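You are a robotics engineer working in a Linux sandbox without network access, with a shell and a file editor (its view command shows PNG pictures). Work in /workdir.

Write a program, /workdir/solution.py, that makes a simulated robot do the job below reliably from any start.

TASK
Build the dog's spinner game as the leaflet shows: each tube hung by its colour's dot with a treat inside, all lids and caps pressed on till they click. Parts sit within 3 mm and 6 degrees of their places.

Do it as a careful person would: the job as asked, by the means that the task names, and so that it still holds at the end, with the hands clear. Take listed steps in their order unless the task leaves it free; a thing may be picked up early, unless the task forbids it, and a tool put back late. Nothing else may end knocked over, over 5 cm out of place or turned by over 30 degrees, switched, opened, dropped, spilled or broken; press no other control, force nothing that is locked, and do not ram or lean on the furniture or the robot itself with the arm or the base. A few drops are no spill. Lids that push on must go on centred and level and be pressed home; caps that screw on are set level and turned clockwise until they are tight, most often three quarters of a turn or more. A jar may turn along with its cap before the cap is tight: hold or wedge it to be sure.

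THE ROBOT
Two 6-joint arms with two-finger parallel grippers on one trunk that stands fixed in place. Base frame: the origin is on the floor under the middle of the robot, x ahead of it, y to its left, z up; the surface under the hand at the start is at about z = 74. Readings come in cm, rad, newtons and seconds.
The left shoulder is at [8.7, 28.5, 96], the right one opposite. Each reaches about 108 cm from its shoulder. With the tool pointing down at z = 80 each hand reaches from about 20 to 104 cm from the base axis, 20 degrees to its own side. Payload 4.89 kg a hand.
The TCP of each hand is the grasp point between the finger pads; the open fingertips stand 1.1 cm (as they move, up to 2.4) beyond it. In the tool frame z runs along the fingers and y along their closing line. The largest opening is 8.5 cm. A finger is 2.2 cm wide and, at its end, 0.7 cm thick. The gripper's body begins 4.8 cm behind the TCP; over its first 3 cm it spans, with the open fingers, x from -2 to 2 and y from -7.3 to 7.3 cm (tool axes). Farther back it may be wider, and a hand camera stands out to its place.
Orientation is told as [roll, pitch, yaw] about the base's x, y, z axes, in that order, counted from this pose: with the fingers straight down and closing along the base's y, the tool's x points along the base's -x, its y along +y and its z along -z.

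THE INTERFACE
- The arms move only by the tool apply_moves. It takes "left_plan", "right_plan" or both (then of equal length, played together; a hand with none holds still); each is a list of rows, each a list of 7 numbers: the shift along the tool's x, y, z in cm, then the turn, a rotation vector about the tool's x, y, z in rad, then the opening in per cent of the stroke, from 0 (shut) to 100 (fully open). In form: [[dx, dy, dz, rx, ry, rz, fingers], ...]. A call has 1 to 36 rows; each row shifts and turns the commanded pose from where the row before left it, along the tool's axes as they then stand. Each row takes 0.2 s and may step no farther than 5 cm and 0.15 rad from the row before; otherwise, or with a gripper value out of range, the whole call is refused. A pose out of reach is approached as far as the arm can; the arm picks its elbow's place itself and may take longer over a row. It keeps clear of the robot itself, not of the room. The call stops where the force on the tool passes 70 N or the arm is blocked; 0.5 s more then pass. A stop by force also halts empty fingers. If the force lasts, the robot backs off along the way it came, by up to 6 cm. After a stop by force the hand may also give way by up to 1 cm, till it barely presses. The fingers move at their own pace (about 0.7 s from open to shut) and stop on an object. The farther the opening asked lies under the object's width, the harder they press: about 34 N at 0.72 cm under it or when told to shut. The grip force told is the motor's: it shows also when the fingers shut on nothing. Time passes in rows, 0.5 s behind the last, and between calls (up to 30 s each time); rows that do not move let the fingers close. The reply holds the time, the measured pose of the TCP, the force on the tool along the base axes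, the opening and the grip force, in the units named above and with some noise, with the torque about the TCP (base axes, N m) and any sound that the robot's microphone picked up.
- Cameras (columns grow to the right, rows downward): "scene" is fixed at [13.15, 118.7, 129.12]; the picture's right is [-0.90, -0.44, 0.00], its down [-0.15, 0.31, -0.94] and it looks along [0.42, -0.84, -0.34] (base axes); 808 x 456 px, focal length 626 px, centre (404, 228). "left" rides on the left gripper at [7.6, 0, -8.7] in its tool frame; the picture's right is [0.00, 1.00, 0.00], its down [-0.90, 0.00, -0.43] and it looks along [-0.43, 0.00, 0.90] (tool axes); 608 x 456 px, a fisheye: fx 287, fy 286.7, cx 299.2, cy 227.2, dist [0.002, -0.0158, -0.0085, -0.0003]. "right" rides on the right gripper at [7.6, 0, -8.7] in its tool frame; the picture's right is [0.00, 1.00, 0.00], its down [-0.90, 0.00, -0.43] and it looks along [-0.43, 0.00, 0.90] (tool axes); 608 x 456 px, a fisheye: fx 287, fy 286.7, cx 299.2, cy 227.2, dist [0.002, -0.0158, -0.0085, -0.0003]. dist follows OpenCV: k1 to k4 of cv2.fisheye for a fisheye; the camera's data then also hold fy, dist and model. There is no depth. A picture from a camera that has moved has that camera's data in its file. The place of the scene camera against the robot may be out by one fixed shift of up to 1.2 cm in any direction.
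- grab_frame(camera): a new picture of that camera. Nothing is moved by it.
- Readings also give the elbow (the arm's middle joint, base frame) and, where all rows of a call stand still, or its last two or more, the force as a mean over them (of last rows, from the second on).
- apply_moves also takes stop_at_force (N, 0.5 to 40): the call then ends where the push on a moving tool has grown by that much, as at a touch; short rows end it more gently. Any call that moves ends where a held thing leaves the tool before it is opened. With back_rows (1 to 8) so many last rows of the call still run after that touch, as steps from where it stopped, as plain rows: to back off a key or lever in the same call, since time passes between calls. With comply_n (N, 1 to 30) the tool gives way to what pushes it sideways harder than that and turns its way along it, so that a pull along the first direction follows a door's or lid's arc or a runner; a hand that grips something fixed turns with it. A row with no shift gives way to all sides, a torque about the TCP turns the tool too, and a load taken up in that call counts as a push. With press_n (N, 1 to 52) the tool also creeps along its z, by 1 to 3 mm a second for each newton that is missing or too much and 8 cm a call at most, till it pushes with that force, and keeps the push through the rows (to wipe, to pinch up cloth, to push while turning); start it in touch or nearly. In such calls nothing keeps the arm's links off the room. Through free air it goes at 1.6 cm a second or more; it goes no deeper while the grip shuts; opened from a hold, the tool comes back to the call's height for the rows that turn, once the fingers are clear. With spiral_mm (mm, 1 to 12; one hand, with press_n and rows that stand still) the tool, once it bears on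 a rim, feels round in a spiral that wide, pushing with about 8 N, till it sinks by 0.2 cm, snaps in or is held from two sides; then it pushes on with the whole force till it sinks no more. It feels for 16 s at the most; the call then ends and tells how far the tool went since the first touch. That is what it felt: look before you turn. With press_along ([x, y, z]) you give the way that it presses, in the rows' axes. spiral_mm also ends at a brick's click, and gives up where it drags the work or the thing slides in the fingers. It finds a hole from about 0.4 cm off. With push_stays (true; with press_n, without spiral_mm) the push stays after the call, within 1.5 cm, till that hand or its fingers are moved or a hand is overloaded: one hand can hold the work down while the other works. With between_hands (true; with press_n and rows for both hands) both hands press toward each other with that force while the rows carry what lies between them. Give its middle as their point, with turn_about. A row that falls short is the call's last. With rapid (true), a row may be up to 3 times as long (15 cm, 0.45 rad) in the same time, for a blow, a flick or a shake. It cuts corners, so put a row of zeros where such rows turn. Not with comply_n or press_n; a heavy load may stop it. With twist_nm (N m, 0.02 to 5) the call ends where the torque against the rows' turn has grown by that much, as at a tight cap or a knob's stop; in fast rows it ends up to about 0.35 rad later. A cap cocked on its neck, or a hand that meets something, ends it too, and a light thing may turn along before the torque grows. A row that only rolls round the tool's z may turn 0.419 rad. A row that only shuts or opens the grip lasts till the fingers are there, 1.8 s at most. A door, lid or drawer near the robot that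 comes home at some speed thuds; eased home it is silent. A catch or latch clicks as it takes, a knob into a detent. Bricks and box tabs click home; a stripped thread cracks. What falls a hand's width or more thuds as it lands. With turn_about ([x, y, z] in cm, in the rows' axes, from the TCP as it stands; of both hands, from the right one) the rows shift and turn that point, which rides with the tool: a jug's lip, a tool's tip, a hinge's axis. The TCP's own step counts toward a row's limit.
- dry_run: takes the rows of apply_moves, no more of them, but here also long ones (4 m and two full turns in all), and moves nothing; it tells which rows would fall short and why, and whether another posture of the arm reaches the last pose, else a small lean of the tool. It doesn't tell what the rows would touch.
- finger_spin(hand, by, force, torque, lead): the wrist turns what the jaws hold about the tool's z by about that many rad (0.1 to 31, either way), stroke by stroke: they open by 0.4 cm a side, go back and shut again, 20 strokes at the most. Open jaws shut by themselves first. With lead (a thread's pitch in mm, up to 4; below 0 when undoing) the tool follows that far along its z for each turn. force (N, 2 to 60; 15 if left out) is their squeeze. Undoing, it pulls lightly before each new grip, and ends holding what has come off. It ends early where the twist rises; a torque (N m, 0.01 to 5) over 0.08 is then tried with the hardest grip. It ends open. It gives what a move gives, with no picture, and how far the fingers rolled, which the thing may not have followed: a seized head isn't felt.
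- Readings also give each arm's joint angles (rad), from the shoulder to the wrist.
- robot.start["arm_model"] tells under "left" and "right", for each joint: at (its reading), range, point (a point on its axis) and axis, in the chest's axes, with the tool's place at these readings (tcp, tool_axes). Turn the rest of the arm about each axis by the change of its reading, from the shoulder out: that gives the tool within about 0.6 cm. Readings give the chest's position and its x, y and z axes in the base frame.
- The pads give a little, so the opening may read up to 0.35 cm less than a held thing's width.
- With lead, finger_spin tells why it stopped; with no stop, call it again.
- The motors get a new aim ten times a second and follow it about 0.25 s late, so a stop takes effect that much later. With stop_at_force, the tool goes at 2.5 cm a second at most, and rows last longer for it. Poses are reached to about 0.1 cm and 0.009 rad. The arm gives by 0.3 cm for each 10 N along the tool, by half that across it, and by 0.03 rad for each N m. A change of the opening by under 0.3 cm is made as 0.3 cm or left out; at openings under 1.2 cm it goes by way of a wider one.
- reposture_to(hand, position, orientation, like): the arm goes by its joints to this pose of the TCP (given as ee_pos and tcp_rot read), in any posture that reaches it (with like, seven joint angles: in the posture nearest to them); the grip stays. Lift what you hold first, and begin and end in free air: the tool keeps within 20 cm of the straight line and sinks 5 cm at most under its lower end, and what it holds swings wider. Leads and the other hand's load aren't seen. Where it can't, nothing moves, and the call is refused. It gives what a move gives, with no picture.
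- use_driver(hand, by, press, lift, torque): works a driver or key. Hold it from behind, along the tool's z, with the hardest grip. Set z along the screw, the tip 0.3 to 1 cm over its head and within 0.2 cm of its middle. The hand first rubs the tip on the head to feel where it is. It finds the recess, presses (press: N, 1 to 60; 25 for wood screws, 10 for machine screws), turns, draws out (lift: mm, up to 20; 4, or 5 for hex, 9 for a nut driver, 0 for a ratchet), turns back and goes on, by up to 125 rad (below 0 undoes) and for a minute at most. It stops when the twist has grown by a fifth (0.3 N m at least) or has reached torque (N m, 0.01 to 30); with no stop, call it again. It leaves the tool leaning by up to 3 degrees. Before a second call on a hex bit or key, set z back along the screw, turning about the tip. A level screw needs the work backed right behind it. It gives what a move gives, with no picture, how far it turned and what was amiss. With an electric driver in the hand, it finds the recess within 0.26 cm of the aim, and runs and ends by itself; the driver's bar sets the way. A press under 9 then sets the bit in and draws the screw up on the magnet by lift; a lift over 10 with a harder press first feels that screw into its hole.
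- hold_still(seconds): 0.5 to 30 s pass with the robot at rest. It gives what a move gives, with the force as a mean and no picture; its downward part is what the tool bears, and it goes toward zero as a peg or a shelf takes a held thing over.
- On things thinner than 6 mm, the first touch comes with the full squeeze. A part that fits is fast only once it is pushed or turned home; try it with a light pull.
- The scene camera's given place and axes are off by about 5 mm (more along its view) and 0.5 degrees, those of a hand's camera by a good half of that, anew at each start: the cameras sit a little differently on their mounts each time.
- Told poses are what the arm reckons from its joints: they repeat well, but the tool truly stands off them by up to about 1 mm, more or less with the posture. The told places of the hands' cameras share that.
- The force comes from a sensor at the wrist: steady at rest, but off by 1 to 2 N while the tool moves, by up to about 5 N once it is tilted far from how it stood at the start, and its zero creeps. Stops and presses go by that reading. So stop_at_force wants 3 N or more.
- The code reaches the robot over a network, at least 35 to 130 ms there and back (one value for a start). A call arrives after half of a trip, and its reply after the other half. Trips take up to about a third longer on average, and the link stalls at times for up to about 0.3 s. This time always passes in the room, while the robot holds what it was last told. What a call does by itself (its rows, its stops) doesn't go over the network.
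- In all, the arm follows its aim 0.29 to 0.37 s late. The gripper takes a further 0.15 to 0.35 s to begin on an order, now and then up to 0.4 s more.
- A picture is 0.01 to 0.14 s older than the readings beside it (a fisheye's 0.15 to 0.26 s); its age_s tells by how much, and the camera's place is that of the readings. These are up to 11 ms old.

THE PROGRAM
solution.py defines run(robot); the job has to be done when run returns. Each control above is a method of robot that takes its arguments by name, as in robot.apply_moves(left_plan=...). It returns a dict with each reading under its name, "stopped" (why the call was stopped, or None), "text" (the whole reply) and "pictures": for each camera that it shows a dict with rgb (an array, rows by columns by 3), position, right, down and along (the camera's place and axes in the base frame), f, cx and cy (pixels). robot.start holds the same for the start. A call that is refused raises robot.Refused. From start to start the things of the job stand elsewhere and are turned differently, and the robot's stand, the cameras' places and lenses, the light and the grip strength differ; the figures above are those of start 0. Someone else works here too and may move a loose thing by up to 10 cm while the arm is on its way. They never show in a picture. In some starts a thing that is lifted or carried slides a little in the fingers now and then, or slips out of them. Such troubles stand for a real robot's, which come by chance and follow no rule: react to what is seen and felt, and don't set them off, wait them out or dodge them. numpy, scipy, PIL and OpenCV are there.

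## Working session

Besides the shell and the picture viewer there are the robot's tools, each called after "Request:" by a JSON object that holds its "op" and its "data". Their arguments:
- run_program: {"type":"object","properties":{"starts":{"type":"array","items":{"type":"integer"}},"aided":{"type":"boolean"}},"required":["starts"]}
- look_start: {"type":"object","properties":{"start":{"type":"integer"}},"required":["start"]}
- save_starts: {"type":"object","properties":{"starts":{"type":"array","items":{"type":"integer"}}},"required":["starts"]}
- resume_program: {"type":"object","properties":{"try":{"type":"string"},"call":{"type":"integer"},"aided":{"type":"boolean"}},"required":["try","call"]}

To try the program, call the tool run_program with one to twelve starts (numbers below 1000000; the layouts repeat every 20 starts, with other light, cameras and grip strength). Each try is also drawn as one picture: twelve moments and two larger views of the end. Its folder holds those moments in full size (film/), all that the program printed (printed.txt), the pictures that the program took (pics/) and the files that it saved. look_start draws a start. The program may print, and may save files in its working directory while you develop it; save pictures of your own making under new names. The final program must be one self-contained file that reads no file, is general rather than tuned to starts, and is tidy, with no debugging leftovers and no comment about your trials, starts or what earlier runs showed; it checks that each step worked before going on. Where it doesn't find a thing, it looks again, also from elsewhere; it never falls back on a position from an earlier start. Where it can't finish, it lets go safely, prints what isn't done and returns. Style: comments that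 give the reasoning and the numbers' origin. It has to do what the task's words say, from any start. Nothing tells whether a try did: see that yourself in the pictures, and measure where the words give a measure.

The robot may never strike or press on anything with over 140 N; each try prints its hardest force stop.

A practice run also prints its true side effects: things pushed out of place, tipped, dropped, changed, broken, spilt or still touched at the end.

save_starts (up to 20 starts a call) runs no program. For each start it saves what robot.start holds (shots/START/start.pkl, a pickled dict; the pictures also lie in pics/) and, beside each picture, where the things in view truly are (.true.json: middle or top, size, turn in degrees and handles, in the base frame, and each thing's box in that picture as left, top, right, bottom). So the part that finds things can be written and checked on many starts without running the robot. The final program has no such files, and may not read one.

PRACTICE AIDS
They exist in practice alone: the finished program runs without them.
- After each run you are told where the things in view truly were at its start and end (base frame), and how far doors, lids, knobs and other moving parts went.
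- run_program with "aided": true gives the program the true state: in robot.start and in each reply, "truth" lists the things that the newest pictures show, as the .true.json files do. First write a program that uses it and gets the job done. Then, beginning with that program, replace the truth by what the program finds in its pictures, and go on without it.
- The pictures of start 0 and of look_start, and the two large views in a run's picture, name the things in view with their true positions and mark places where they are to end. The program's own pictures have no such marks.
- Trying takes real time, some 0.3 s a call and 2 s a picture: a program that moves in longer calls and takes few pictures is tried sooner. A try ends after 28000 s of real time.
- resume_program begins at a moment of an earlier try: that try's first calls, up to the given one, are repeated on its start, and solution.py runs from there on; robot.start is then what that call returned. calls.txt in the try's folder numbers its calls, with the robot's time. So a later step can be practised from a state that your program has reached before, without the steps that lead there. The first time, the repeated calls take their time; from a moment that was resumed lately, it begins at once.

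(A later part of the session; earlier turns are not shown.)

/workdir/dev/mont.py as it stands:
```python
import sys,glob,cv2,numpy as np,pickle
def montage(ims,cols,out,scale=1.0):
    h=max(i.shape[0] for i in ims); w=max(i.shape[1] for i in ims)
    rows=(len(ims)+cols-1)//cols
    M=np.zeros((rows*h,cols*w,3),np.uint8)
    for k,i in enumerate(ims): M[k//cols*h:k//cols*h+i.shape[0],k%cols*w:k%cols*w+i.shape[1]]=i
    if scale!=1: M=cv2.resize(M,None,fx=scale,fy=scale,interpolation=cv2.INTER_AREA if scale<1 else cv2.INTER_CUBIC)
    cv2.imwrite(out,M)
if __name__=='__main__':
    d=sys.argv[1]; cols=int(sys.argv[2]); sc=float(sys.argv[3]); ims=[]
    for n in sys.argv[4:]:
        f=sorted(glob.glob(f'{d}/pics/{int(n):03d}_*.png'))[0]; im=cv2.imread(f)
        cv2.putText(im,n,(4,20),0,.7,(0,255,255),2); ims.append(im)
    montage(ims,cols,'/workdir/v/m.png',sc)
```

View /workdir/v/m.png

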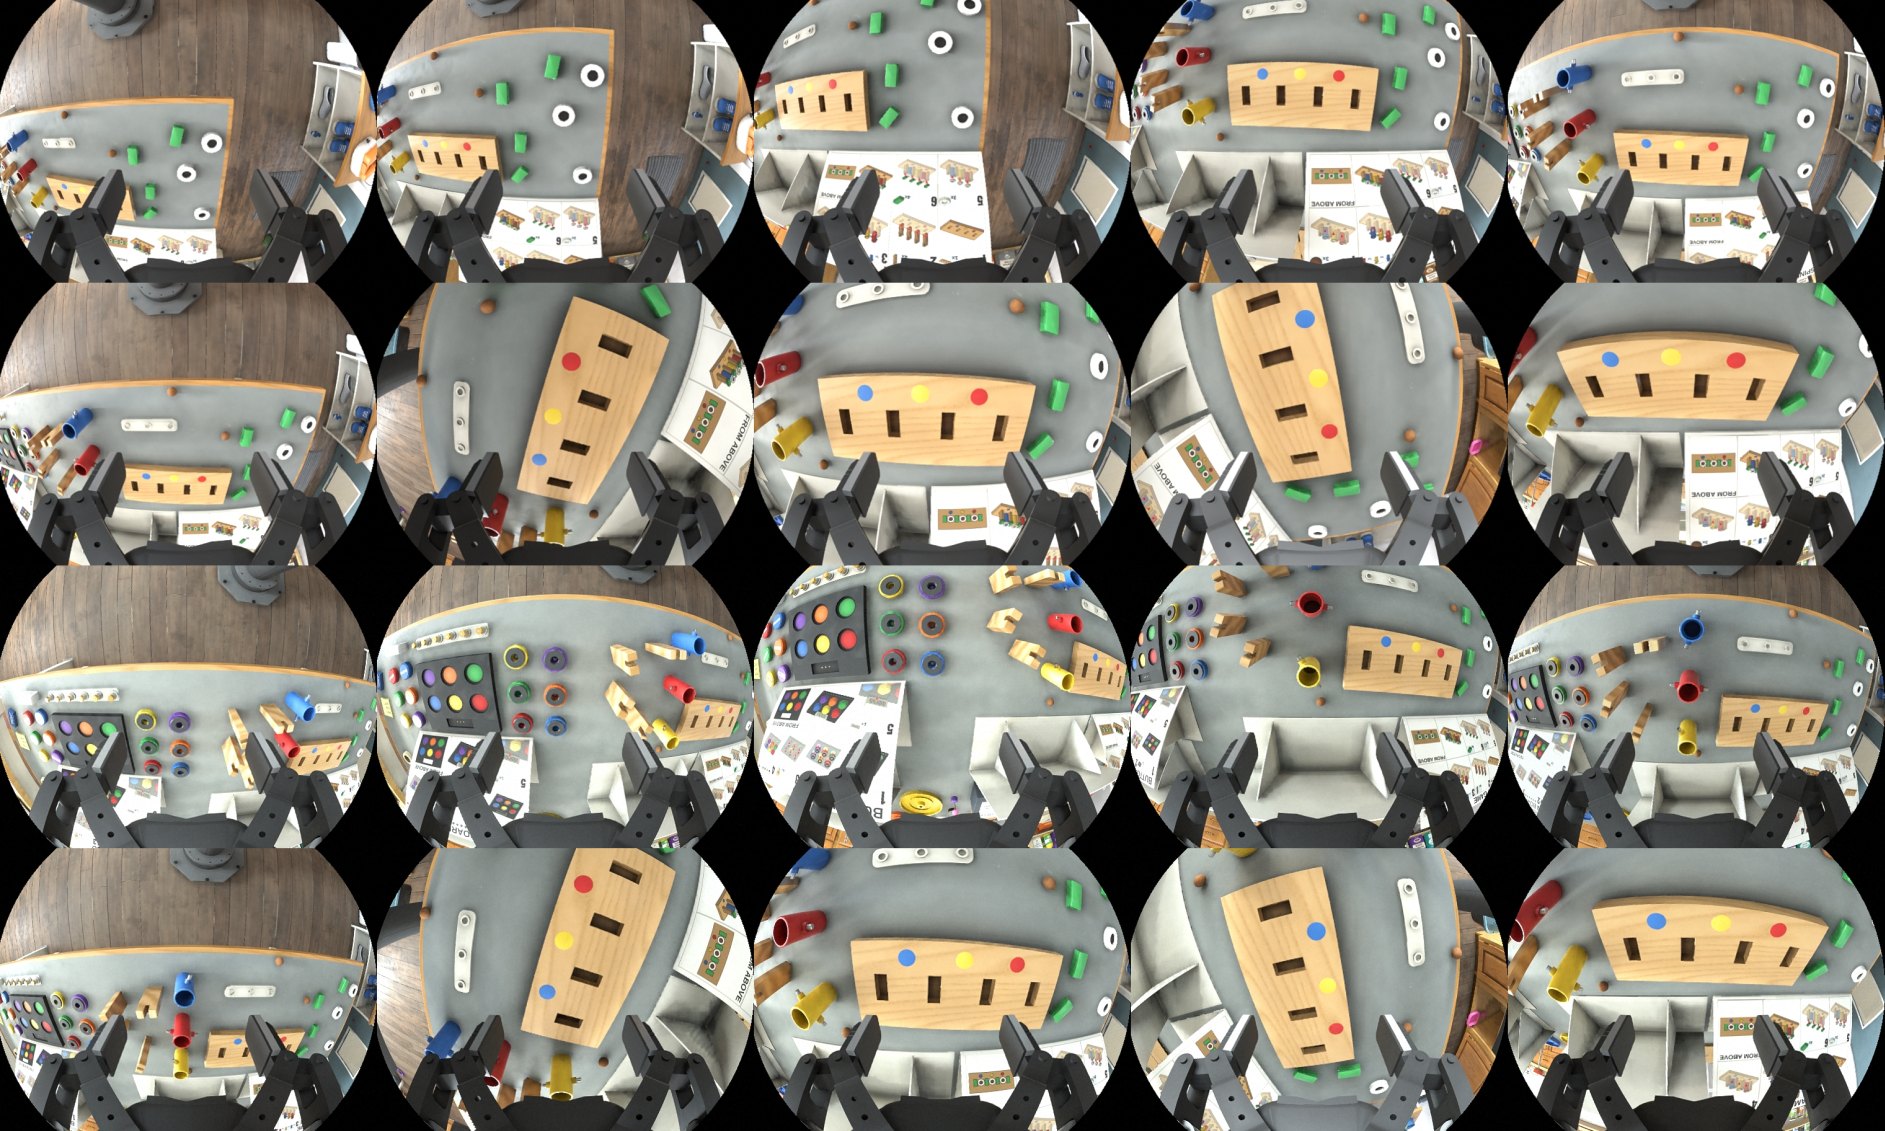

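```bash
cd /workdir && cat > dev/truth.py <<'E'
import json,pickle,glob,numpy as np
SHORT={'spinner board':'board','forked post':'post','red tube':'red','yellow tube':'yellow','blue tube':'blue','tube lid':'lid','post cap':'cap','treat ball':'treat'}
def merge(lists):
    out=[]
    for T in lists:
        for t in T:
            n=SHORT.get(t['name'],t['name'])
            if not any(o['n']==n and np.linalg.norm(np.subtract(o['centre'],t['centre']))<1 for o in out): out.append(dict(t,n=n))
    return out
def layout(i):
    lists=[json.load(open(f))['things'] for f in glob.glob(f'/workdir/shots/{i%20}/pics/*.true.json')]
    for f in glob.glob(f'/workdir/runs/009_start{i%20}/log.pkl'):
        lists+=[l['reply']['truth'] for l in pickle.load(open(f,'rb'))[:-1]]
    return merge(lists)
if __name__=='__main__':
    Ls={i:layout(i) for i in range(20)}
    pickle.dump(Ls,open('/workdir/dev/layouts.pkl','wb'))
    for i,T in Ls.items():
        s=f'{i:2d}'
        for k in ['board','post','red','yellow','blue','treat','lid','cap']:
            s+=' '+k[0].upper()+':'+' '.join(f"{t['centre'][0]:.0f},{t['centre'][1]:.0f}"+(f"/{t['yaw']:.0f}" if k in('board',) else '') for t in T if t['n']==k)
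        print(s,[t['n'] for t in T if t['n'] not in SHORT.values()] or '')
E
python3 dev/truth.py; python3 - <<'E'
import pickle,numpy as np
s=pickle.load(open('/workdir/shots/3/start.pkl','rb'))
print(s.keys())
print(s['arm_model']['left'])
for i in range(20):
    s=pickle.load(open(f'/workdir/shots/{i}/start.pkl','rb'))
    print(i,s['left_ee_pos'],s['right_ee_pos'],s['chest position'],s['left_tcp_rot'],s['left_opening'])
E
```

```text
 0 B:73,5/-94 P:57,-16 80,-42 77,-31 57,-25 R:73,-21 Y:86,-21 B:64,-17 T:88,-1 54,30 60,12 L:61,39 C:82,32 84,26 72,26 64,29 
 1 B:70,-5/-91 P:86,-42 52,-38 81,-23 68,-50 R:64,-31 Y:71,-28 B:56,-29 T:50,-24 85,-27 56,-22 L:52,26 62,24 C:84,8 72,26 64,16 51,17 
 2 B:63,6/-93 P:75,-32 65,-30 46,-28 65,-42 R:65,-22 Y:77,0 B:56,-26 T:45,10 52,33 49,17 L:45,38 C:75,22 73,31 52,26 60,30 
 3 B:80,9/-93 P:71,-30 60,-21 62,-30 77,-25 R:68,-14 Y:81,-14 B:57,-13 T:63,23 51,10 90,-12 L:60,48 C:85,30 75,32 63,28 58,40 
 4 B:61,10/-91 P:50,-32 42,-39 68,-25 57,-34 R:56,-16 Y:70,-13 B:46,-15 T:49,16 39,7 39,-3 L:43,38 C:67,32 64,38 51,33 57,36 
 5 B:69,-2/-89 P:48,-4 72,-33 59,-34 59,-28 R:70,-25 Y:80,-26 B:54,-20 T:77,17 54,24 79,-2 L:56,32 C:85,17 80,24 56,12 62,26 
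 6 B:70,-0/-90 P:54,-41 82,-37 82,-45 62,-38 R:65,-28 Y:75,-27 B:50,-25 T:53,23 52,13 59,-10 L:52,34 C:81,22 71,28 70,21 60,26 
 7 B:69,5/-88 P:73,-34 80,-13 56,-13 58,-33 R:68,-17 Y:78,-24 B:52,-19 T:64,-28 54,33 49,-6 L:58,44 C:82,19 79,32 55,21 71,28 
 8 B:70,-10/-90 P:55,-48 66,-55 61,-55 72,-51 R:65,-35 Y:82,-45 B:51,-31 T:59,-18 81,-31 60,1 L:55,20 C:83,-2 78,14 63,12 70,17 
 9 B:60,-8/-90 P:59,-39 75,-25 55,-47 48,-38 R:56,-31 Y:65,-32 B:44,-25 T:40,-10 46,-32 40,4 L:48,25 C:73,6 62,13 56,16 63,21 
10 B:74,0/-88 P:69,-32 74,-45 83,-33 55,-31 R:75,-25 Y:88,-25 B:58,-23 T:86,-1 57,10 76,-39 L:62,37 C:88,20 88,28 73,26 57,18 
11 B:64,0/-85 P:80,-32 70,-42 79,9 59,-37 R:61,-25 Y:72,-28 B:45,-26 T:45,4 51,6 52,-23 L:45,28 C:71,21 80,24 50,19 55,27 
12 B:79,7/-87 P:69,-18 75,-34 61,-39 66,-29 R:77,-22 Y:92,-16 B:60,-18 T:59,1 79,38 68,-12 L:59,37 C:92,7 91,21 64,22 74,32 
13 B:63,-6/-92 P:47,-39 57,-42 78,-30 66,-51 R:60,-33 Y:69,-28 B:50,-27 T:42,4 43,-13 67,-38 L:46,30 C:66,16 79,14 50,16 56,18 
14 B:85,-0/100 P:66,-38 60,-42 84,-42 82,-36 R:82,-29 Y:91,-29 B:68,-26 T:75,-22 61,-29 59,-36 L:70,36 C:79,20 84,28 69,11 75,26 
15 B:77,4/-90 P:65,-12 63,-29 82,-25 56,-34 R:75,-20 Y:89,-18 B:56,-19 T:57,11 64,10 70,-32 L:62,38 C:86,31 75,30 61,21 59,27 
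16 B:71,-9/-91 P:70,-51 57,-41 76,-45 85,-33 R:63,-34 Y:74,-32 B:52,-29 T:53,-6 48,3 82,-21 L:55,21 C:83,12 71,14 51,10 59,14 
17 B:74,0/-91 P:73,-38 81,-32 68,-43 63,-25 R:70,-23 Y:88,-17 B:58,-19 T:59,9 65,20 55,-12 L:67,28 C:87,14 86,26 78,26 58,23 
18 B:56,8/-88 P:62,-24 64,-30 68,2 46,-26 R:63,-17 Y:72,-11 B:42,-15 T:39,4 71,20 40,-6 L:42,47 C:72,28 72,36 58,32 51,38 
19 B:65,-10/92 P:78,-24 78,-30 46,-23 69,-44 R:55,-33 Y:69,-36 B:44,-34 T:42,-11 76,-14 45,-4 L:50,29 C:72,12 73,22 46,8 56,12 
dict_keys(['stopped', 'text', 't', 'left_ee_pos', 'left_tcp_rot', 'left_ft_force', 'left_moment', 'left_opening', 'left_grip_force', 'left_joint angles', 'left_elbow', 'right_ee_pos', 'right_tcp_rot', 'right_ft_force', 'right_moment', 'right_opening', 'right_grip_force', 'right_joint angles', 'right_elbow', 'chest position', 'chest axes', 'pictures', 'arm_model'])
{'at': [-0.14329, 0.00262, 0.0, 1.71112, 1.71252, 1.57045, -0.14277], 'range': [[-2.96706, 2.96706], [-1.65806, 1.95477], [0.0, 0.0], [0.03491, 2.86234], [-1.15192, 4.76475], [-2.96706, 2.96706], [-3.05433, 3.05433]], 'point': [[6.0, 42.0, 0.0], [7.97, 28.34, 0.0], [7.97, 28.34, 0.0], [6.21, 41.32, 42.5], [44.61, 46.87, 36.92], [46.43, 34.3, 36.92], [56.31, 35.72, 26.91]], 'axis': [[0.0, 0.0, -1.0], [-0.1429, 0.9897, 0.0], [0.0, 0.0, 0.0], [-0.1429, 0.9897, 0.0], [0.1429, -0.9897, 0.0], [0.9897, 0.1429, -0.0012], [0.0011, 0.0005, 1.0]], 'slides': [False, False, False, False, False, False, False], 'tcp': [56.3, 35.71, 12.7], 'tool_axes': [[-1.0, -0.0006, 0.0011], [-0.0006, 1.0, -0.0005], [-0.0011, -0.0005, -1.0]]}
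0 [67.34, 40.66, 100.25] [58.66, -9.39, 99.76] [-0.0, -0.01, 95.99] [0.0, 0.0, 0.0] 8.53
1 [52.25, 20.36, 106.23] [57.71, -33.66, 109.12] [-0.0, 0.01, 96.01] [-0.001, 0.0, 0.0] 8.52
2 [67.14, 44.33, 104.09] [54.77, -11.81, 107.0] [0.0, 0.0, 95.99] [0.0, 0.0, 0.0] 8.5
3 [56.3, 35.73, 108.7] [58.85, -18.02, 106.04] [-0.01, -0.02, 95.99] [0.0, 0.002, 0.0] 8.51
4 [54.14, 36.58, 105.03] [55.55, -7.55, 105.06] [-0.0, 0.01, 96.0] [0.0, 0.0, 0.002] 8.53
5 [57.92, 31.03, 108.37] [68.99, -21.84, 101.13] [0.0, -0.0, 95.98] [0.0, -0.002, -0.002] 8.51
6 [57.92, 31.67, 104.31] [54.38, -13.4, 108.66] [0.02, 0.02, 95.98] [0.0, 0.0, -0.002] 8.53
7 [64.08, 47.58, 99.89] [60.04, -18.51, 98.7] [-0.01, 0.01, 96.0] [0.0, -0.001, 0.0] 8.52
8 [54.99, 10.78, 108.94] [55.17, -39.75, 99.24] [-0.02, -0.01, 96.0] [0.0, 0.0, 0.0] 8.52
9 [58.4, 17.78, 103.11] [56.22, -28.42, 101.13] [0.02, 0.0, 96.0] [0.0, -0.002, 0.0] 8.51
10 [64.78, 29.77, 108.29] [54.63, -12.75, 100.62] [0.01, -0.01, 96.0] [-0.002, -0.002, 0.0] 8.53
11 [57.31, 22.96, 101.11] [61.83, -19.77, 104.19] [-0.02, -0.0, 95.99] [-0.002, 0.002, 0.0] 8.52
12 [65.14, 36.59, 107.07] [55.06, -10.47, 103.43] [0.01, -0.01, 96.01] [0.0, 0.0, 0.0] 8.52
13 [53.03, 18.06, 108.78] [68.24, -43.15, 104.88] [-0.01, -0.0, 96.0] [0.002, 0.0, 0.0] 8.52
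14 [52.45, 19.89, 107.8] [52.21, -20.28, 108.95] [-0.0, 0.0, 96.0] [0.0, 0.0, 0.0] 8.52
15 [50.26, 32.65, 104.01] [52.51, -19.65, 106.73] [0.01, -0.0, 95.99] [0.0, -0.002, 0.0] 8.51
16 [67.59, 32.68, 102.22] [67.99, -24.73, 100.98] [-0.02, -0.0, 95.99] [0.0, 0.0, 0.0] 8.51
17 [66.18, 38.87, 107.64] [54.31, -13.99, 104.44] [-0.01, -0.01, 96.02] [0.0, 0.0, 0.0] 8.52
18 [58.69, 43.56, 108.25] [55.62, -6.87, 104.35] [-0.0, 0.01, 95.99] [0.0, 0.0, 0.002] 8.53
19 [66.5, 18.7, 103.46] [63.71, -33.64, 103.8] [0.0, -0.02, 96.0] [0.0, 0.0, 0.0] 8.53
```

```bash
cd /workdir && python3 - <<'E'
import pickle,sys,cv2,numpy as np
sys.path.insert(0,'dev')
from mont import montage
L=pickle.load(open('runs/005_start0/log.pkl','rb'))
ims=[]
for i,l in enumerate(L):
    h=l['cam']
    if h!='scene': print(i,l['tag'],h,l['last'][h+'_ee_pos'],np.round(np.degrees(l['last'][h+'_tcp_rot'][2])),l['last'][h+'_opening'],end=' | ')
    im=l['pic']['rgb'][:,:,::-1].copy()
    if h=='scene': continue
    im=im[90:430,130:470].copy(); cv2.putText(im,str(i),(4,20),0,.7,(0,255,255),2); ims.append(im)
montage(ims,8,'v/m.png',.72)
E
```

```text
0 pre right [57.29, -16.55, 88.99] 2.0 3.82 | 1 held0 right [57.35, -16.62, 83.62] 2.0 1.8 | 2 hover right [72.14, -6.4, 89.02] -4.0 1.8 | 3 touch right [72.1, -6.33, 84.62] -4.0 1.8 | 4 in right [72.22, -6.32, 84.06] -4.0 1.8 | 5 after right [72.21, -6.31, 92.61] -4.0 3.82 | 6 pre right [57.23, -25.37, 89.0] 81.0 3.82 | 7 held0 right [57.17, -25.39, 83.59] 81.0 1.8 | 8 hover right [72.57, 1.45, 89.0] -4.0 1.8 | 9 touch right [72.61, 1.43, 86.04] -4.0 1.8 | 10 in right [72.71, 1.48, 84.05] -4.0 1.8 | 11 after right [72.77, 1.39, 92.66] -4.0 3.82 | 12 pre right [63.67, -17.17, 87.02] 97.0 6.8 | 13 held0 right [63.71, -17.09, 81.69] 97.0 4.21 | 14 hover right [72.38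, -2.48, 95.9] 86.0 4.21 | 15 hover right [72.31, -2.46, 89.04] 86.0 4.21 | 16 touch right [72.31, -2.47, 86.08] 86.0 4.21 | 17 open right [72.31, -2.47, 86.08] 86.0 6.41 | 18 after right [72.3, -2.49, 94.08] 86.0 6.41 | 19 held0 right [59.77, 11.94, 76.79] 0.0 2.12 | 20 hover right [72.36, -2.4, 95.02] 0.0 2.12 | 21 after right [72.34, -2.45, 95.93] -0.0 3.46 | 22 after right [79.39, -2.48, 96.08] -0.0 3.46 | 23 held0 left [61.36, 39.31, 76.44] -90.0 4.9 | 24 hover left [72.31, -2.41, 97.04] -94.0 4.9 | 25 hover left [72.36, -2.31, 90.46] -94.0 4.9 | 26 touch left [72.34, -2.33, 89.15] -94.0 4.9 | 27 in left [72.44, -2.36, 89.14] -94.0 4.9 | 28 after left [72.46, -2.38, 97.08] -94.0 6.41 | 29 held0 left [64.46, 29.47, 76.46] -64.0 4.9 | 30 hover left [72.74, 1.55, 97.05] -94.0 4.9 | 31 hover left [72.63, 1.62, 90.97] -94.0 4.9 | 32 touch left [72.66, 1.6, 87.8] -94.0 4.9 | 33 in left [72.7, 1.58, 87.79] -94.0 4.9 | 34 after left [72.63, 1.66, 95.69] -94.0 6.44 | 35 after left [69.36, -2.29, 93.02] 0.0 6.44 | 
```

View /workdir/v/m.png

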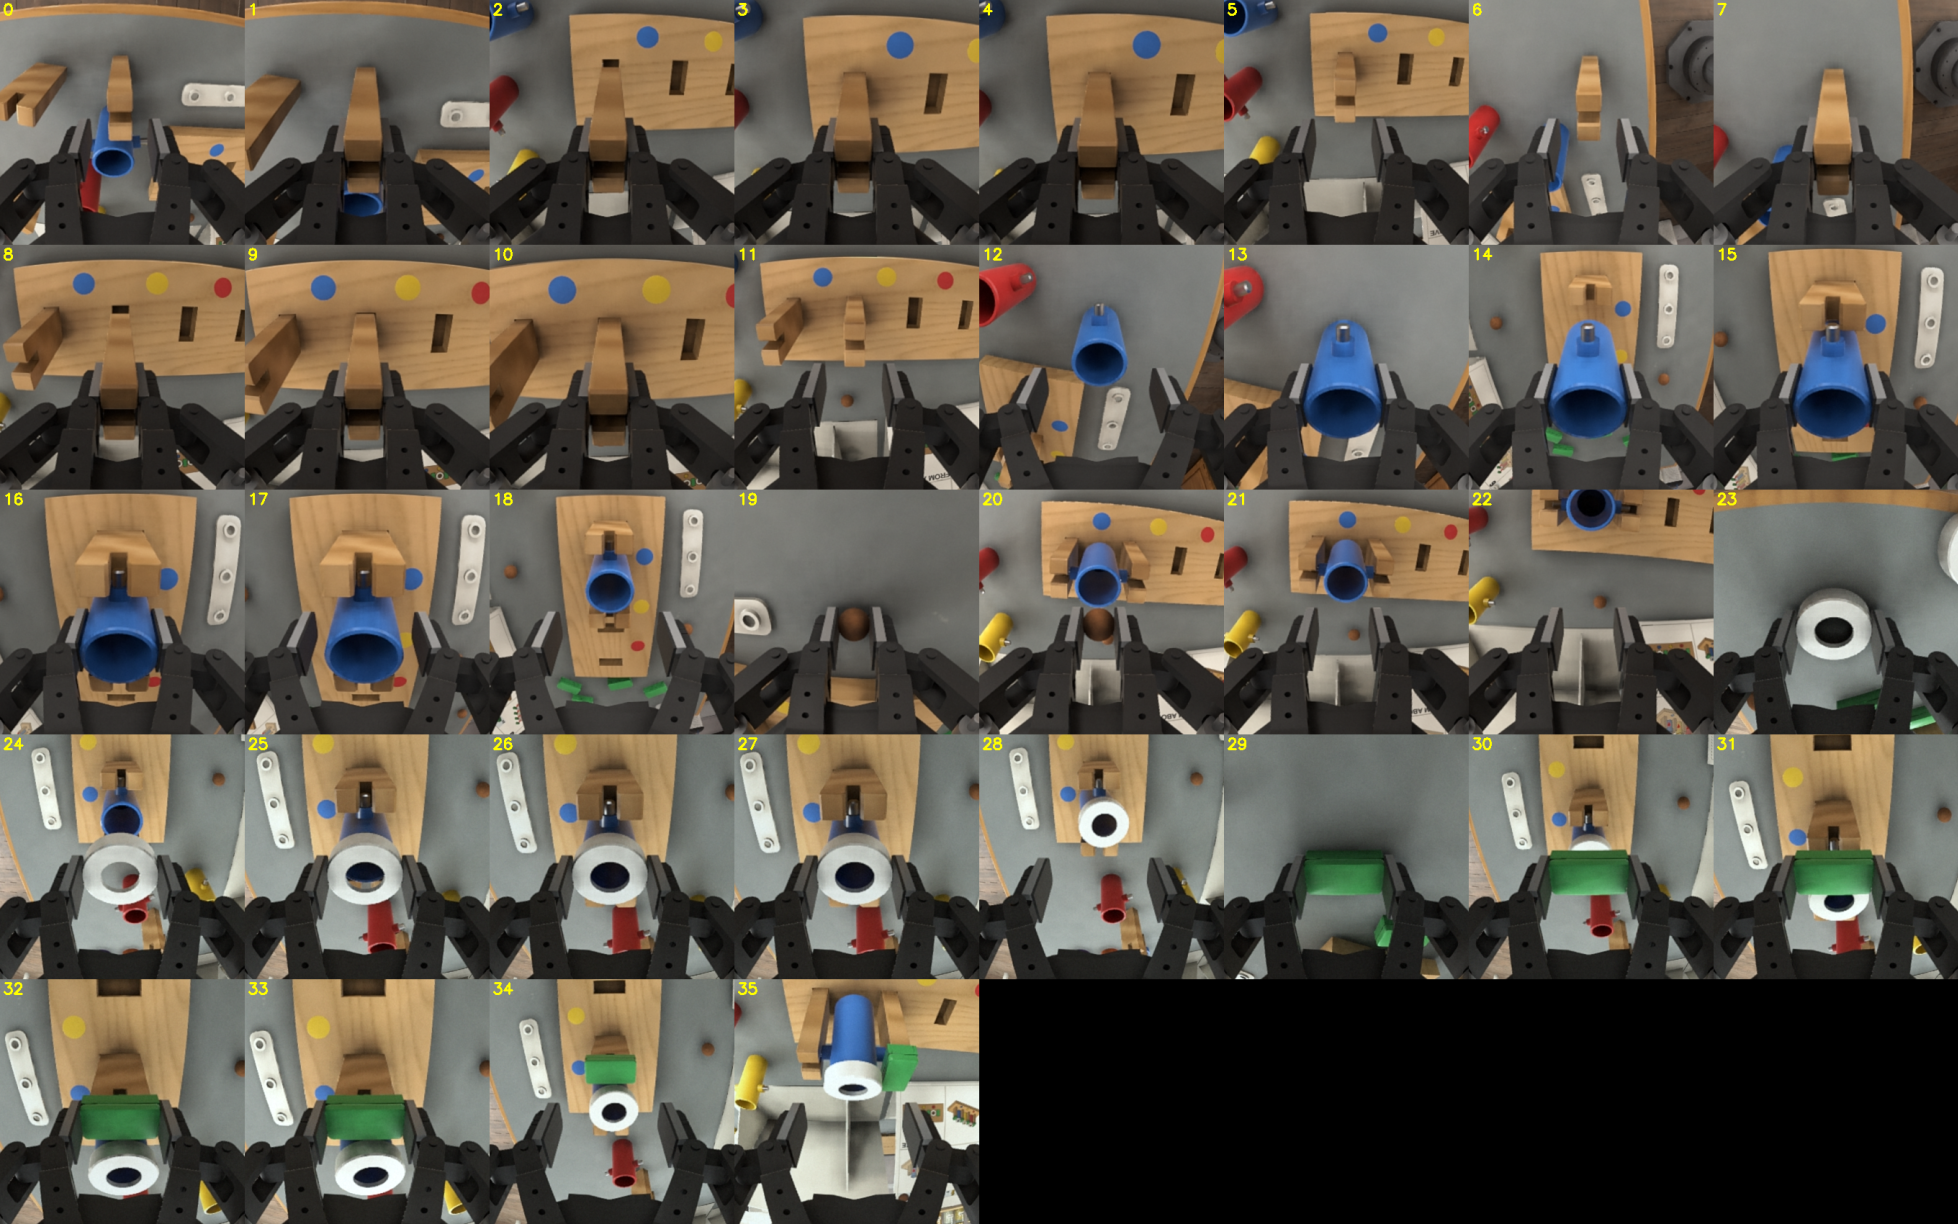

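```bash
mkdir -p /workdir/src && cd /workdir && cat > src/a_geometry.py <<'E'
"""Builds the dog's spinner game in the leaflet's order: posts, tubes, treats, lids, caps.

Lengths are in cm, forces in N and angles in rad unless a name says otherwise. A pose is a
4 x 4 matrix. Every part is found with the hand cameras by fitting the edges of its model to
the pictures, and is measured anew by the arm that handles it just before it is touched.
"""
import itertools

import cv2
import numpy as np
from scipy import ndimage
from scipy.spatial import ConvexHull
from scipy.spatial.transform import Rotation

# ---------------------------------------------------------------------------- poses

DOWN = np.diag([-1.0, 1.0, -1.0])  # the tool's axes at roll = pitch = yaw = 0
DEG = np.pi / 180


def pose(shift=(0, 0, 0), turn=(0, 0, 0)):
    """The pose with this origin and this rotation vector."""
    T = np.eye(4)
    T[:3, :3] = Rotation.from_rotvec(turn).as_matrix()
    T[:3, 3] = shift
    return T


def level(shift, yaw):
    return pose(shift, (0, 0, yaw))


def tool_pose(at, yaw, lean=0.0):
    """The hand turned by yaw, then leant about its closing line; lean > 0 lowers the camera."""
    T = level(at, yaw) @ pose(turn=(0, -lean, 0))
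    T[:3, :3] = T[:3, :3] @ DOWN
    return T


def yaw_and_lean(T):
    """The inverse of tool_pose, for a closing line that is about level."""
    yaw = np.arctan2(-T[0, 1], T[1, 1])
    return yaw, np.arctan2(T[0, 2] * np.cos(yaw) + T[1, 2] * np.sin(yaw), -T[2, 2])


def inverse(T):
    return np.linalg.inv(T)


def carry(T, points):
    return np.asarray(points, float) @ T[:3, :3].T + T[:3, 3]


def raised(T, height):
    return pose((0, 0, height)) @ T


def wrap(angle):
    return (angle + np.pi) % (2 * np.pi) - np.pi


def unit(v):
    return v / (np.linalg.norm(v, axis=-1, keepdims=True) + 1e-12)


def angle_between(a, b):
    return np.arccos(np.clip(a @ b, -1, 1))


def grid(*axes):
    """All combinations of the axes' values, one in each row."""
    return np.stack(np.meshgrid(*axes, indexing='ij'), -1).reshape(-1, len(axes))


# ---------------------------------------------------------------------------- shapes


def box(x, y, z):
    return grid(x, y, z).astype(float)


def circle(radius, z, count=48):
    a = np.arange(count) * 2 * np.pi / count
    return np.stack([radius * np.cos(a), radius * np.sin(a), z + 0 * a], -1)


def lathe(*profile, count=48):
    """The corners of a round solid from its (radius, z) outline."""
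    return np.vstack([circle(radius, z, count) for radius, z in profile])


def rectangle(half_x, half_y, z):
    return np.array([[-half_x, -half_y, z], [half_x, -half_y, z], [half_x, half_y, z], [-half_x, half_y, z]])


def bevelled(half_x, half_y, z, bevel):
    """A level rectangle with its corners cut off."""
    return np.vstack([rectangle(half_x - bevel, half_y, z), rectangle(half_x, half_y - bevel, z)])


class Solid:
    """A convex body, given by its corners."""

    def __init__(self, corners):
        self.corners = np.asarray(corners, float)
        self.hull = ConvexHull(self.corners)
        self.planes = np.unique(self.hull.equations.round(6), axis=0)

    def distance(self, points):
        """How far points lie outside the farthest face; below 0 inside."""
        return (points @ self.planes[:, :3].T + self.planes[:, 3]).max(-1)

    def hides(self, points, eye, margin):
        """Whether the solid, grown by margin, cuts the line from each point to the eye."""
        start = points @ self.planes[:, :3].T + self.planes[:, 3] - margin
        end = self.planes[:, :3] @ eye + self.planes[:, 3] - margin
        crossing = start / (start - end + 1e-12)
        enters = np.where(start > 0, np.where(end > 0, 1, crossing), 0).max(1)
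        leaves = np.where((start <= 0) & (end > 0), crossing, 1).min(1)
        return enters < leaves

    def edges(self):
        """Each edge's two ends and the normals of its two faces."""
        normals = self.hull.equations[:, :3]
        for face, others in enumerate(self.hull.neighbors):
            for k, other in enumerate(others):
                if other > face and normals[face] @ normals[other] < 0.99999:
                    a, b = self.corners[np.delete(self.hull.simplices[face], k)]
                    yield a, b, normals[face], normals[other]


def along(a, b, spacing):
    count = max(1, round(np.linalg.norm(b - a) / spacing))
    return a + ((np.arange(count) + 0.5) / count)[:, None] * (b - a)


class Shape:
    """A union of solids, with marks: closed outlines (hole rims, dots) on faces that look up."""

    def __init__(self, solids, marks=(), spacing=0.2):
        self.solids = [Solid(corners) for corners in solids]
        self.corners = np.vstack([solid.corners for solid in self.solids])
        self.low, self.high = self.corners.min(0), self.corners.max(0)
        self.centre = (self.low + self.high) / 2
        self.radius = np.linalg.norm(self.corners - self.centre, axis=1).max()
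        rows = []
        for solid in self.solids:
            for a, b, n1, n2 in solid.edges():
                points = along(a, b, spacing)
                for other in self.solids:  # where two solids meet flush, no edge shows
                    if other is not solid:
                        points = points[other.distance(points) > 0.01]
                rows += [[p, unit(b - a), n1, n2] for p in points]
        for mark in marks:
            for a, b in zip(mark, np.roll(mark, -1, 0)):
                rows += [[p, unit(b - a), (0, 0, 1), (0, 0, 1)] for p in along(a, b, spacing)]
        self.points, self.tangents, self.n1, self.n2 = np.array(rows).transpose(1, 0, 2)
        cells = grid(*[np.linspace(lo + 0.2, hi - 0.2, 7) for lo, hi in zip(self.low, self.high)])
        self.inner = cells[np.min([solid.distance(cells) for solid in self.solids], 0) < -0.15]

    def outline(self, eye):
        """Points and tangents of the lines that show from the eye (in the shape's own axes)."""
        ray = eye - self.points
        front1, front2 = (self.n1 * ray).sum(1) > 0, (self.n2 * ray).sum(1) > 0
        bend = (self.n1 * self.n2).sum(1)
        # A bevel (45 degrees) or a facet of a round face shows only against the background.
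        shown = (front1 != front2) | (front1 & ((bend < 0.3) | (bend == 1)))
        rounded = ((bend > 0.9) & (bend < 1))[:, None]
        tangents = np.where(rounded, unit(np.cross(self.n1 + self.n2, ray)), self.tangents)[shown]
        points = self.points[shown]
        clear = ~self.hides(points, eye, -0.03)
        return points[clear], tangents[clear]

    def hides(self, points, eye, margin):
        ray = eye - points
        nearest = np.clip(((self.centre - points) * ray).sum(1) / (ray * ray).sum(1), 0, 1)
        near = np.linalg.norm(points + nearest[:, None] * ray - self.centre, axis=1) < self.radius + 0.5
        hidden = np.zeros(len(points), bool)
        if near.any():
            hidden[near] = np.any([solid.hides(points[near], eye, margin) for solid in self.solids], 0)
        return hidden


# The game's parts, measured in close pictures. Each origin is the middle of the underside.
# The board's x runs along its slots; posts, tubes and caps are placed with their x along it.
BOARD_TOP = 2.6
SLOT_FLOOR = 1.0
SLOT_X = (-11.7, -3.9, 3.9, 11.7)
DOT_X = {'red': -7.8, 'yellow': 0.0, 'blue': 7.8}
DOT_Y = -4.6
POST_TOP = 11.2
FORK_FLOOR = 9.0
TUBE_TOP = 9.2
PIN_Z, PIN_RADIUS = 6.0, 0.4
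TREAT_RADIUS = 1.1
SKIRT = 1.0  # how far a lid or a cap reaches down over what it closes


def post_solids():
    """Two prongs of full length and the web between them; the outer edges have a 1 mm bevel."""
    body = np.vstack([rectangle(0.8, 2.0, 0), bevelled(0.9, 2.1, 0.1, 0.1),
                      bevelled(0.9, 2.1, POST_TOP - 0.1, 0.1), rectangle(0.8, 2.0, POST_TOP)])
    prong = np.column_stack([body[:, 0], np.maximum(body[:, 1], 0.5), body[:, 2]])
    return [prong, prong * [1, -1, 1], box((-0.9, 0.9), (-0.5, 0.5), (0, FORK_FLOOR))]


def tube_solids():
    """The tube, and on either side a hub and a pin."""
    stubs = [lathe((radius, 1.9 * side), (radius, reach * side), count=24)[:, [2, 0, 1]] + [0, 0, PIN_Z]
             for side in (1, -1) for radius, reach in ((0.7, 2.95), (PIN_RADIUS, 3.8))]
    return [lathe((2.1, 0), (2.1, TUBE_TOP))] + stubs


SHAPES = {
    'board': Shape([box((-16, 16), (-7, 7), (0, BOARD_TOP))],
                   [rectangle(0.93, 2.13, BOARD_TOP) + [x, 0, 0] for x in SLOT_X]
                   + [circle(1.19, BOARD_TOP, 20) + [x, DOT_Y, 0] for x in DOT_X.values()], spacing=0.5),
    'post': Shape(post_solids()),
    'tube': Shape(tube_solids(), [circle(1.8, TUBE_TOP)]),
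    'treat': Shape([lathe(*[(TREAT_RADIUS * np.sin(a), TREAT_RADIUS * (1 - np.cos(a)))
                            for a in np.linspace(0.1, np.pi - 0.1, 16)], count=32)]),
    'lid': Shape([lathe((2.45, 0), (2.45, 1.4))], [circle(1.2, 1.4, 36)]),
    'cap': Shape([np.vstack([rectangle(1.25, 2.45, 0), rectangle(1.25, 2.45, 1.45), rectangle(1.0, 2.2, 1.7)])]),
}

# ---------------------------------------------------------------------------- the hand

STROKE = 8.53


def fingertip(opening):
    """How far the fingertips stand beyond the TCP: each swings on a 5.75 cm link as it closes."""
    return 1.1 + np.sqrt(5.75 ** 2 - (3.7 - (STROKE - opening) / 2) ** 2) - 4.4


def hand_solids(opening):
    """The fingers' pads and links and the gripper's body, in the tool's axes."""
    tip, y = fingertip(opening), opening / 2
    pad = np.vstack([box((-1.1, 1.1), (y, y + 0.75), [tip]), box((-1.1, 1.1), (y, y + 1.35), [tip - 3.75])])
    links = np.vstack([box((-1.95, 1.95), (y + 0.1, y + 1.5), [tip - 3.6]),
                       box((-1.4, 1.4), [y + 3.1], [tip - 5.1]),
                       box((-1.95, 1.95), (0.7, max(y + 3.1, 5.5)), [-6.5])])
    body = [box((-2, 2), (-3.75, 3.75), (-4.8, -7)), lathe((3.75, -6), (3.75, -14), count=16)]
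    return [pad, pad * [1, -1, 1], links, links * [1, -1, 1]] + body
E
cat > src/b_vision.py <<'E'


# ---------------------------------------------------------------------------- pictures


class View:
    """One picture of a hand camera, with where that hand and its fingers stood."""

    def __init__(self, picture, arm):
        self.arm, self.tool = arm, arm.measured()
        self.fingers = [Solid(corners) for corners in hand_solids(arm.opening())]
        self.rgb = np.asarray(picture['rgb'])
        self.focal = np.array([picture['f'], picture['fy']])
        self.centre = np.array([picture['cx'], picture['cy']])
        self.dist = picture['dist']
        axes = np.column_stack([picture['right'], picture['down'], picture['along']])
        self.told = pose(picture['position'], Rotation.from_matrix(axes).as_rotvec())

    def camera(self):
        return self.told @ pose(self.arm.mount[:3], self.arm.mount[3:])

    def pixels(self, points):
        """OpenCV's fisheye model, for points in the camera's axes."""
        r = np.hypot(points[..., 0], points[..., 1]) + 1e-9
        theta = np.arctan2(r, points[..., 2])
        t2, k = np.minimum(theta, 1.3) ** 2, self.dist
        bent = theta * (1 + t2 * (k[0] + t2 * (k[1] + t2 * (k[2] + t2 * k[3]))))
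        return points[..., :2] * (bent / r)[..., None] * self.focal + self.centre

    def project(self, points):
        return self.pixels(carry(inverse(self.camera()), points))

    def framed(self, uv):
        """Within the picture and the lens's circle, which is about one focal length in radius."""
        return ((uv[..., 1] > 3) & (uv[..., 1] < self.rgb.shape[0] - 4)
                & (np.linalg.norm((uv - self.centre) / self.focal, axis=-1) < 0.97))

    def shows(self, points, others):
        """Which points (base frame) are in the picture, behind neither a finger nor another part."""
        eye = self.camera()[:3, 3]
        shown = self.framed(self.project(points))
        to_tool = inverse(self.tool)
        for solid in self.fingers:
            shown &= ~solid.hides(carry(to_tool, points), carry(to_tool, eye), 0.05)
        for shape, T in others:
            shown &= ~shape.hides(carry(inverse(T), points), carry(inverse(T), eye), 0.1)
        return shown

    def colours(self, uv):
        uv = np.asarray(uv, np.float32)
        return cv2.remap(self.rgb.astype(np.float32), uv[..., 0], uv[..., 1], cv2.INTER_CUBIC)


STEP = 0.25  # pixels between the samples across an edge


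def edge_strength(view, uv, normals, reach):
    """The change of colour per pixel along each normal, every STEP from -reach to reach."""
    across = np.arange(-reach - 3, reach + 3 + STEP / 2, STEP)
    tangents = normals[:, ::-1] * [1, -1]
    line = uv[:, None] + across[:, None] * normals[:, None]
    colours = np.mean([view.colours(line + k * tangents[:, None]) for k in (-1, 0, 1)], 0)
    slope = ndimage.gaussian_filter1d(colours, 0.7 / STEP, axis=1, order=1) / STEP
    trim = round(3 / STEP)
    return np.linalg.norm(slope, axis=-1)[:, trim:-trim]


EDGE_FLOOR = 4.0  # grey levels per pixel; the cameras' grain stays below this


def nearest_edges(strength, expected, window):
    """For each profile, the offset (pixels) of its best peak near the expected one, or NaN."""
    offsets = (np.arange(strength.shape[1]) - (strength.shape[1] - 1) / 2)[1:-1] * STEP
    left, mid, right = strength[:, :-2], strength[:, 1:-1], strength[:, 2:]
    miss = (offsets - expected[:, None]) / window
    peaks = (mid > left) & (mid >= right) & (mid > EDGE_FLOOR) & (abs(miss) < 1)
    best = (peaks * np.sqrt(mid) * np.exp(-miss ** 2)).argmax(1)
    rows = np.arange(len(best))
    a, b, c = left[rows, best], mid[rows, best], right[rows, best]
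    return np.where(peaks[rows, best], offsets[best] + STEP * (a - c) / (2 * (a - 2 * b + c) - 1e-9), np.nan)


def best_offset(strength, slopes, spread):
    """The change of parameters within +-spread that lays the most model points on edges.

    Trying the whole range keeps the fit from settling on a nearby parallel edge or a shadow.
    """
    score = ndimage.gaussian_filter1d(strength / (strength + 4 * EDGE_FLOOR), 0.6 / STEP, axis=1)
    rows, last = np.arange(len(score))[:, None], score.shape[1] - 1
    random = np.random.default_rng(0)
    leaders = np.zeros((1, len(spread)))
    for scale in (1, 0.3, 0.1):
        tries = leaders[random.integers(len(leaders), size=1500)]
        tries = np.vstack([leaders, tries + random.uniform(-scale, scale, tries.shape) * spread])
        index = np.clip(np.rint(slopes @ tries.T / STEP + last / 2), 0, last).astype(int)
        leaders = tries[np.argsort(-score[rows, index].mean(0))[:8]]
    return leaders[0]


def align(shape, views, placed, spread, others=(), stiff=1.0):
    """Fits parameters so that the shape's outline lies on the edges in the views.

    placed(parameters, view) gives the shape's pose in the view's camera axes. The parameters
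    start at 0 and are sought within about +-spread. Gives them, and the share of the visible
    outline that lies on an edge in each view (NaN where too little of it shows).
    """
    spread = np.asarray(spread, float)
    d = np.zeros(len(spread))
    for search, window in ((1, 2.0), (0.3, 1.5), (0, 1.2)):
        strengths, slopes = [], []
        for view in views:
            in_camera = placed(d, view)
            points, tangents = shape.outline(inverse(in_camera)[:3, 3])
            shown = view.shows(carry(view.camera() @ in_camera, points), others)
            points, tangents = points[shown], tangents[shown]
            uv = view.pixels(carry(in_camera, points))
            normals = unit(view.pixels(carry(in_camera, points + 0.01 * tangents)) - uv)[:, ::-1] * [1, -1]
            slopes.append(np.column_stack([
                ((view.pixels(carry(placed(d + 1e-4 * e, view), points)) - uv) * normals).sum(1) / 1e-4
                for e in np.eye(len(d))]))
            strengths.append((view, uv, normals))
        counts = [len(s) for s in slopes]
        slopes = np.vstack(slopes)
        if len(slopes) < 12:
            return d, np.full(len(views), np.nan)
        reach = int(min(40, search * np.linalg.norm(slopes * spread, axis=1).max())) + 3
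        strength = np.vstack([edge_strength(view, uv, normals, reach) for view, uv, normals in strengths if len(uv)])
        few = slice(None, None, 1 + len(slopes) // 500)
        change = best_offset(strength[few], slopes[few], search * spread) if search else 0 * d
        found = nearest_edges(strength, slopes @ change, window)
        J, r = slopes[np.isfinite(found)], found[np.isfinite(found)]
        # Neighbouring points err alike, so each counts as if it were good to only 2 pixels.
        prior = np.diag((2.0 * stiff / spread) ** 2)
        for _ in range(6):
            weight = 1 / (1 + ((r - J @ change) / (window / 3)) ** 2)
            change = np.linalg.solve(J.T * weight @ J + prior, J.T * weight @ r - prior @ d)
        d = d + change
    on_edge = np.split(abs(found - slopes @ change) < 0.8, np.cumsum(counts)[:-1])
    return d, np.array([hits.mean() if len(hits) >= 12 else np.nan for hits in on_edge])


def fit(shape, T, views, spread, others=(), about=None, stiff=1.0):
    """The pose near T that fits the views, and the mean share of its outline that was found.

    spread is how far it may be off: three shifts and three turns in the axes of the pose
    `about` (the shape's own if left out); 0 holds that one fixed.
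    """
    about = T if about is None else about
    free = np.flatnonzero(spread)
    rest = inverse(about) @ T

    def moved(d):
        change = np.zeros(6)
        change[free] = d
        return about @ pose(change[:3], change[3:]) @ rest

    to_camera = {view: inverse(view.camera()) for view in views}
    d, support = align(shape, views, lambda d, view: to_camera[view] @ moved(d), np.array(spread)[free], others, stiff)
    return moved(d), np.nanmean(support) if np.isfinite(support).any() else np.nan


def calibrate(arm, views, T, others):
    """Finds how the arm's camera sits on its mount from views of the board; gives the board's pose."""
    def moved(d):
        return T @ level(d[:3], d[3])

    def placed(d, view):
        mount = arm.mount + d[4:]
        return inverse(view.told @ pose(mount[:3], mount[3:])) @ moved(d)

    # The cameras' told places are off by about 3 mm (more along the view) and 0.3 degrees.
    spread = [0.3, 0.3, 0.15, 0.015, 0.3, 0.3, 0.5, 0.008, 0.008, 0.008]
    d, support = align(SHAPES['board'], views, placed, spread, others)
    arm.mount = arm.mount + d[4:]
    return moved(d), np.nanmean(support)
E
cat > dev/load.py <<'E'
import glob,pickle,sys,time
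src=''.join(open(f).read() for f in sorted(glob.glob('/workdir/src/*.py')))
exec(compile(src,'solution','exec'),globals())
np.set_printoptions(precision=3,suppress=True,linewidth=170)
sys.path.insert(0,'/workdir/dev')
from mont import montage
class FakeArm:
    def __init__(s,name): s.name=name; s.mount=np.zeros(6); s.last=None; s.balance=None
    def measured(s):
        T=pose(s.last[s.name+'_ee_pos']); T[:3,:3]=Rotation.from_euler('xyz',s.last[s.name+'_tcp_rot']).as_matrix()@DOWN; return T
    def opening(s): return s.last[s.name+'_opening']
def load(run,arms=None):
    L=pickle.load(open(f'/workdir/runs/{run}/log.pkl','rb')); arms=arms or {h:FakeArm(h) for h in('left','right')}; V=[]
    for l in L:
        if 'pic' not in l or l['cam']=='scene': continue
        a=arms[l['cam']]; a.last=l['last']; v=View(l['pic'],a); v.tag=l['tag']; v.truth=l['reply'].get('truth'); V.append(v)
    return V,arms
def draw(view,items,others=(),half=None,scale=3,size=None):
    """crop around first item with outline dots"""
    sh,T=items[0]; uv=view.project(carry(T,sh.corners)); c=(uv.min(0)+uv.max(0))/2; half=half or (uv.max(0)-uv.min(0)).max()/2+10
    if size: scale=size/2/half
    n=int(2*half*scale); M=np.array([[scale,0,n/2-scale*c[0]],[0,scale,n/2-scale*c[1]]])
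    im=cv2.warpAffine(view.rgb[:,:,::-1].copy(),M,(n,n),flags=cv2.INTER_CUBIC)
    for sh,T in items:
        P,_=sh.outline(carry(inverse(T),view.camera()[:3,3])); P=carry(T,P); ok=view.shows(P,others)
        for q in view.project(P[ok])@M[:,:2].T+M[:,2]: cv2.circle(im,(int(q[0]*16),int(q[1]*16)),14,(255,0,255),-1,cv2.LINE_AA,4)
    return im
E
cat > dev/t1.py <<'E'
from load import *
V3,arms=load('003_start0'); V4,_=load('004_start0',arms); V5,_=load('005_start0',arms)
B={}
for h,V in (('right',V3),('left',V4)):
    T=level((72.8,5.4,74),-94*DEG); vs=[v for v in V if v.tag=='board']
    for k in range(2):
        t=time.time(); T,s=calibrate(arms[h],vs,T,()); print(h,len(vs),T[:3,3],np.arctan2(T[1,0],T[0,0]),arms[h].mount,s,time.time()-t)
    B[h]=T
ims=[]
for kind,xy,yaw,idx in [('post',(57.3,-16.5),92,(0,1)),('post',(57.2,-25.3),171,(6,7)),('tube',(63.7,-17.1),97,(12,13)),('treat',(59.8,12),0,(19,)),('lid',(61.3,39.2),0,(23,)),('cap',(64.4,29.2),-64,(29,))]:
    for i in idx:
        v=V5[i]; T=level((*xy,B[v.arm.name][2,3]),yaw*DEG); t=time.time()
        T2,s=fit(SHAPES[kind],T,[v],[.4,.4,0,0,0,.08*(kind not in('lid','treat'))]); d=inverse(v.tool)@T2
        T3,s3=fit(SHAPES[kind],T2,[v],[.3,.3,.3,0,0,.08*(kind not in('lid','treat'))])
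        print(kind,i,T2[:3,3],np.degrees(np.arctan2(T2[1,0],T2[0,0])).round(1),round(s,2),'tool',d[:3,3],'free z',T3[:3,3]-T2[:3,3],round(s3,2),round(time.time()-t,2))
        ims.append(draw(v,[(SHAPES[kind],T2)],size=480))
ims.append(draw(V5[2],[(SHAPES['board'],B['right'])],size=480))
montage(ims,4,'/workdir/v/m.png')
E
cd dev && python3 t1.py
```

```text
right 9 [72.882  5.325 74.053] -1.6380349583614002 [ 0.174  0.104 -0.599  0.001 -0.001 -0.001] 0.9583922723068015 0.2747025489807129
right 9 [72.881  5.325 74.069] -1.637997091339927 [ 0.176  0.12  -0.613  0.002 -0.001 -0.001] 0.9613319894113991 0.2685818672180176
left 5 [72.916  5.497 73.99 ] -1.6391124165619084 [ 0.144 -0.073 -0.461 -0.007  0.002  0.004] 0.9187174380250742 0.1639246940612793
left 5 [72.916  5.497 73.985] -1.6393773904420925 [ 0.145 -0.085 -0.458 -0.007  0.002  0.005] 0.9186424979771125 0.13942551612854004
post 0 [ 57.282 -16.542  74.069] 92.3 0.92 tool [-0.052 -0.066 14.92 ] free z [-0.013 -0.001  0.023] 0.92 0.06
post 1 [ 57.253 -16.676  74.069] 91.5 0.82 tool [ 0.099 -0.024  9.551] free z [ 0.047  0.005 -0.098] 0.9 0.04
post 6 [ 57.279 -25.369  74.069] 170.4 0.9 tool [-0.054 -0.018 14.931] free z [-0.008 -0.05  -0.143] 0.85 0.07
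post 7 [ 57.229 -25.311  74.069] 171.4 0.87 tool [-0.039 -0.084  9.521] free z [-0.006 -0.002 -0.104] 0.94 0.05
tube 12 [ 63.702 -17.109  74.069] 97.7 0.79 tool [-0.083 -0.013 12.95 ] free z [-0.002  0.019 -0.051] 0.83 0.09
tube 13 [ 63.761 -17.057  74.069] 97.6 0.72 tool [-0.042 -0.04   7.621] free z [ 0.    -0.001  0.002] 0.73 0.07
treat 19 [59.799 11.971 74.069] 0.0 0.81 tool [-0.035  0.02   2.721] free z [ 0.088 -0.03  -0.12 ] 0.88 0.02
lid 23 [61.47  39.331 73.985] 0.0 0.75 tool [0.026 0.098 2.455] free z [ 0.007 -0.033 -0.036] 0.73 0.04
cap 29 [64.64  29.411 73.985] -64.3 0.75 tool [-0.144  0.129  2.474] free z [0.013 0.147 0.251] 0.74 0.03
```

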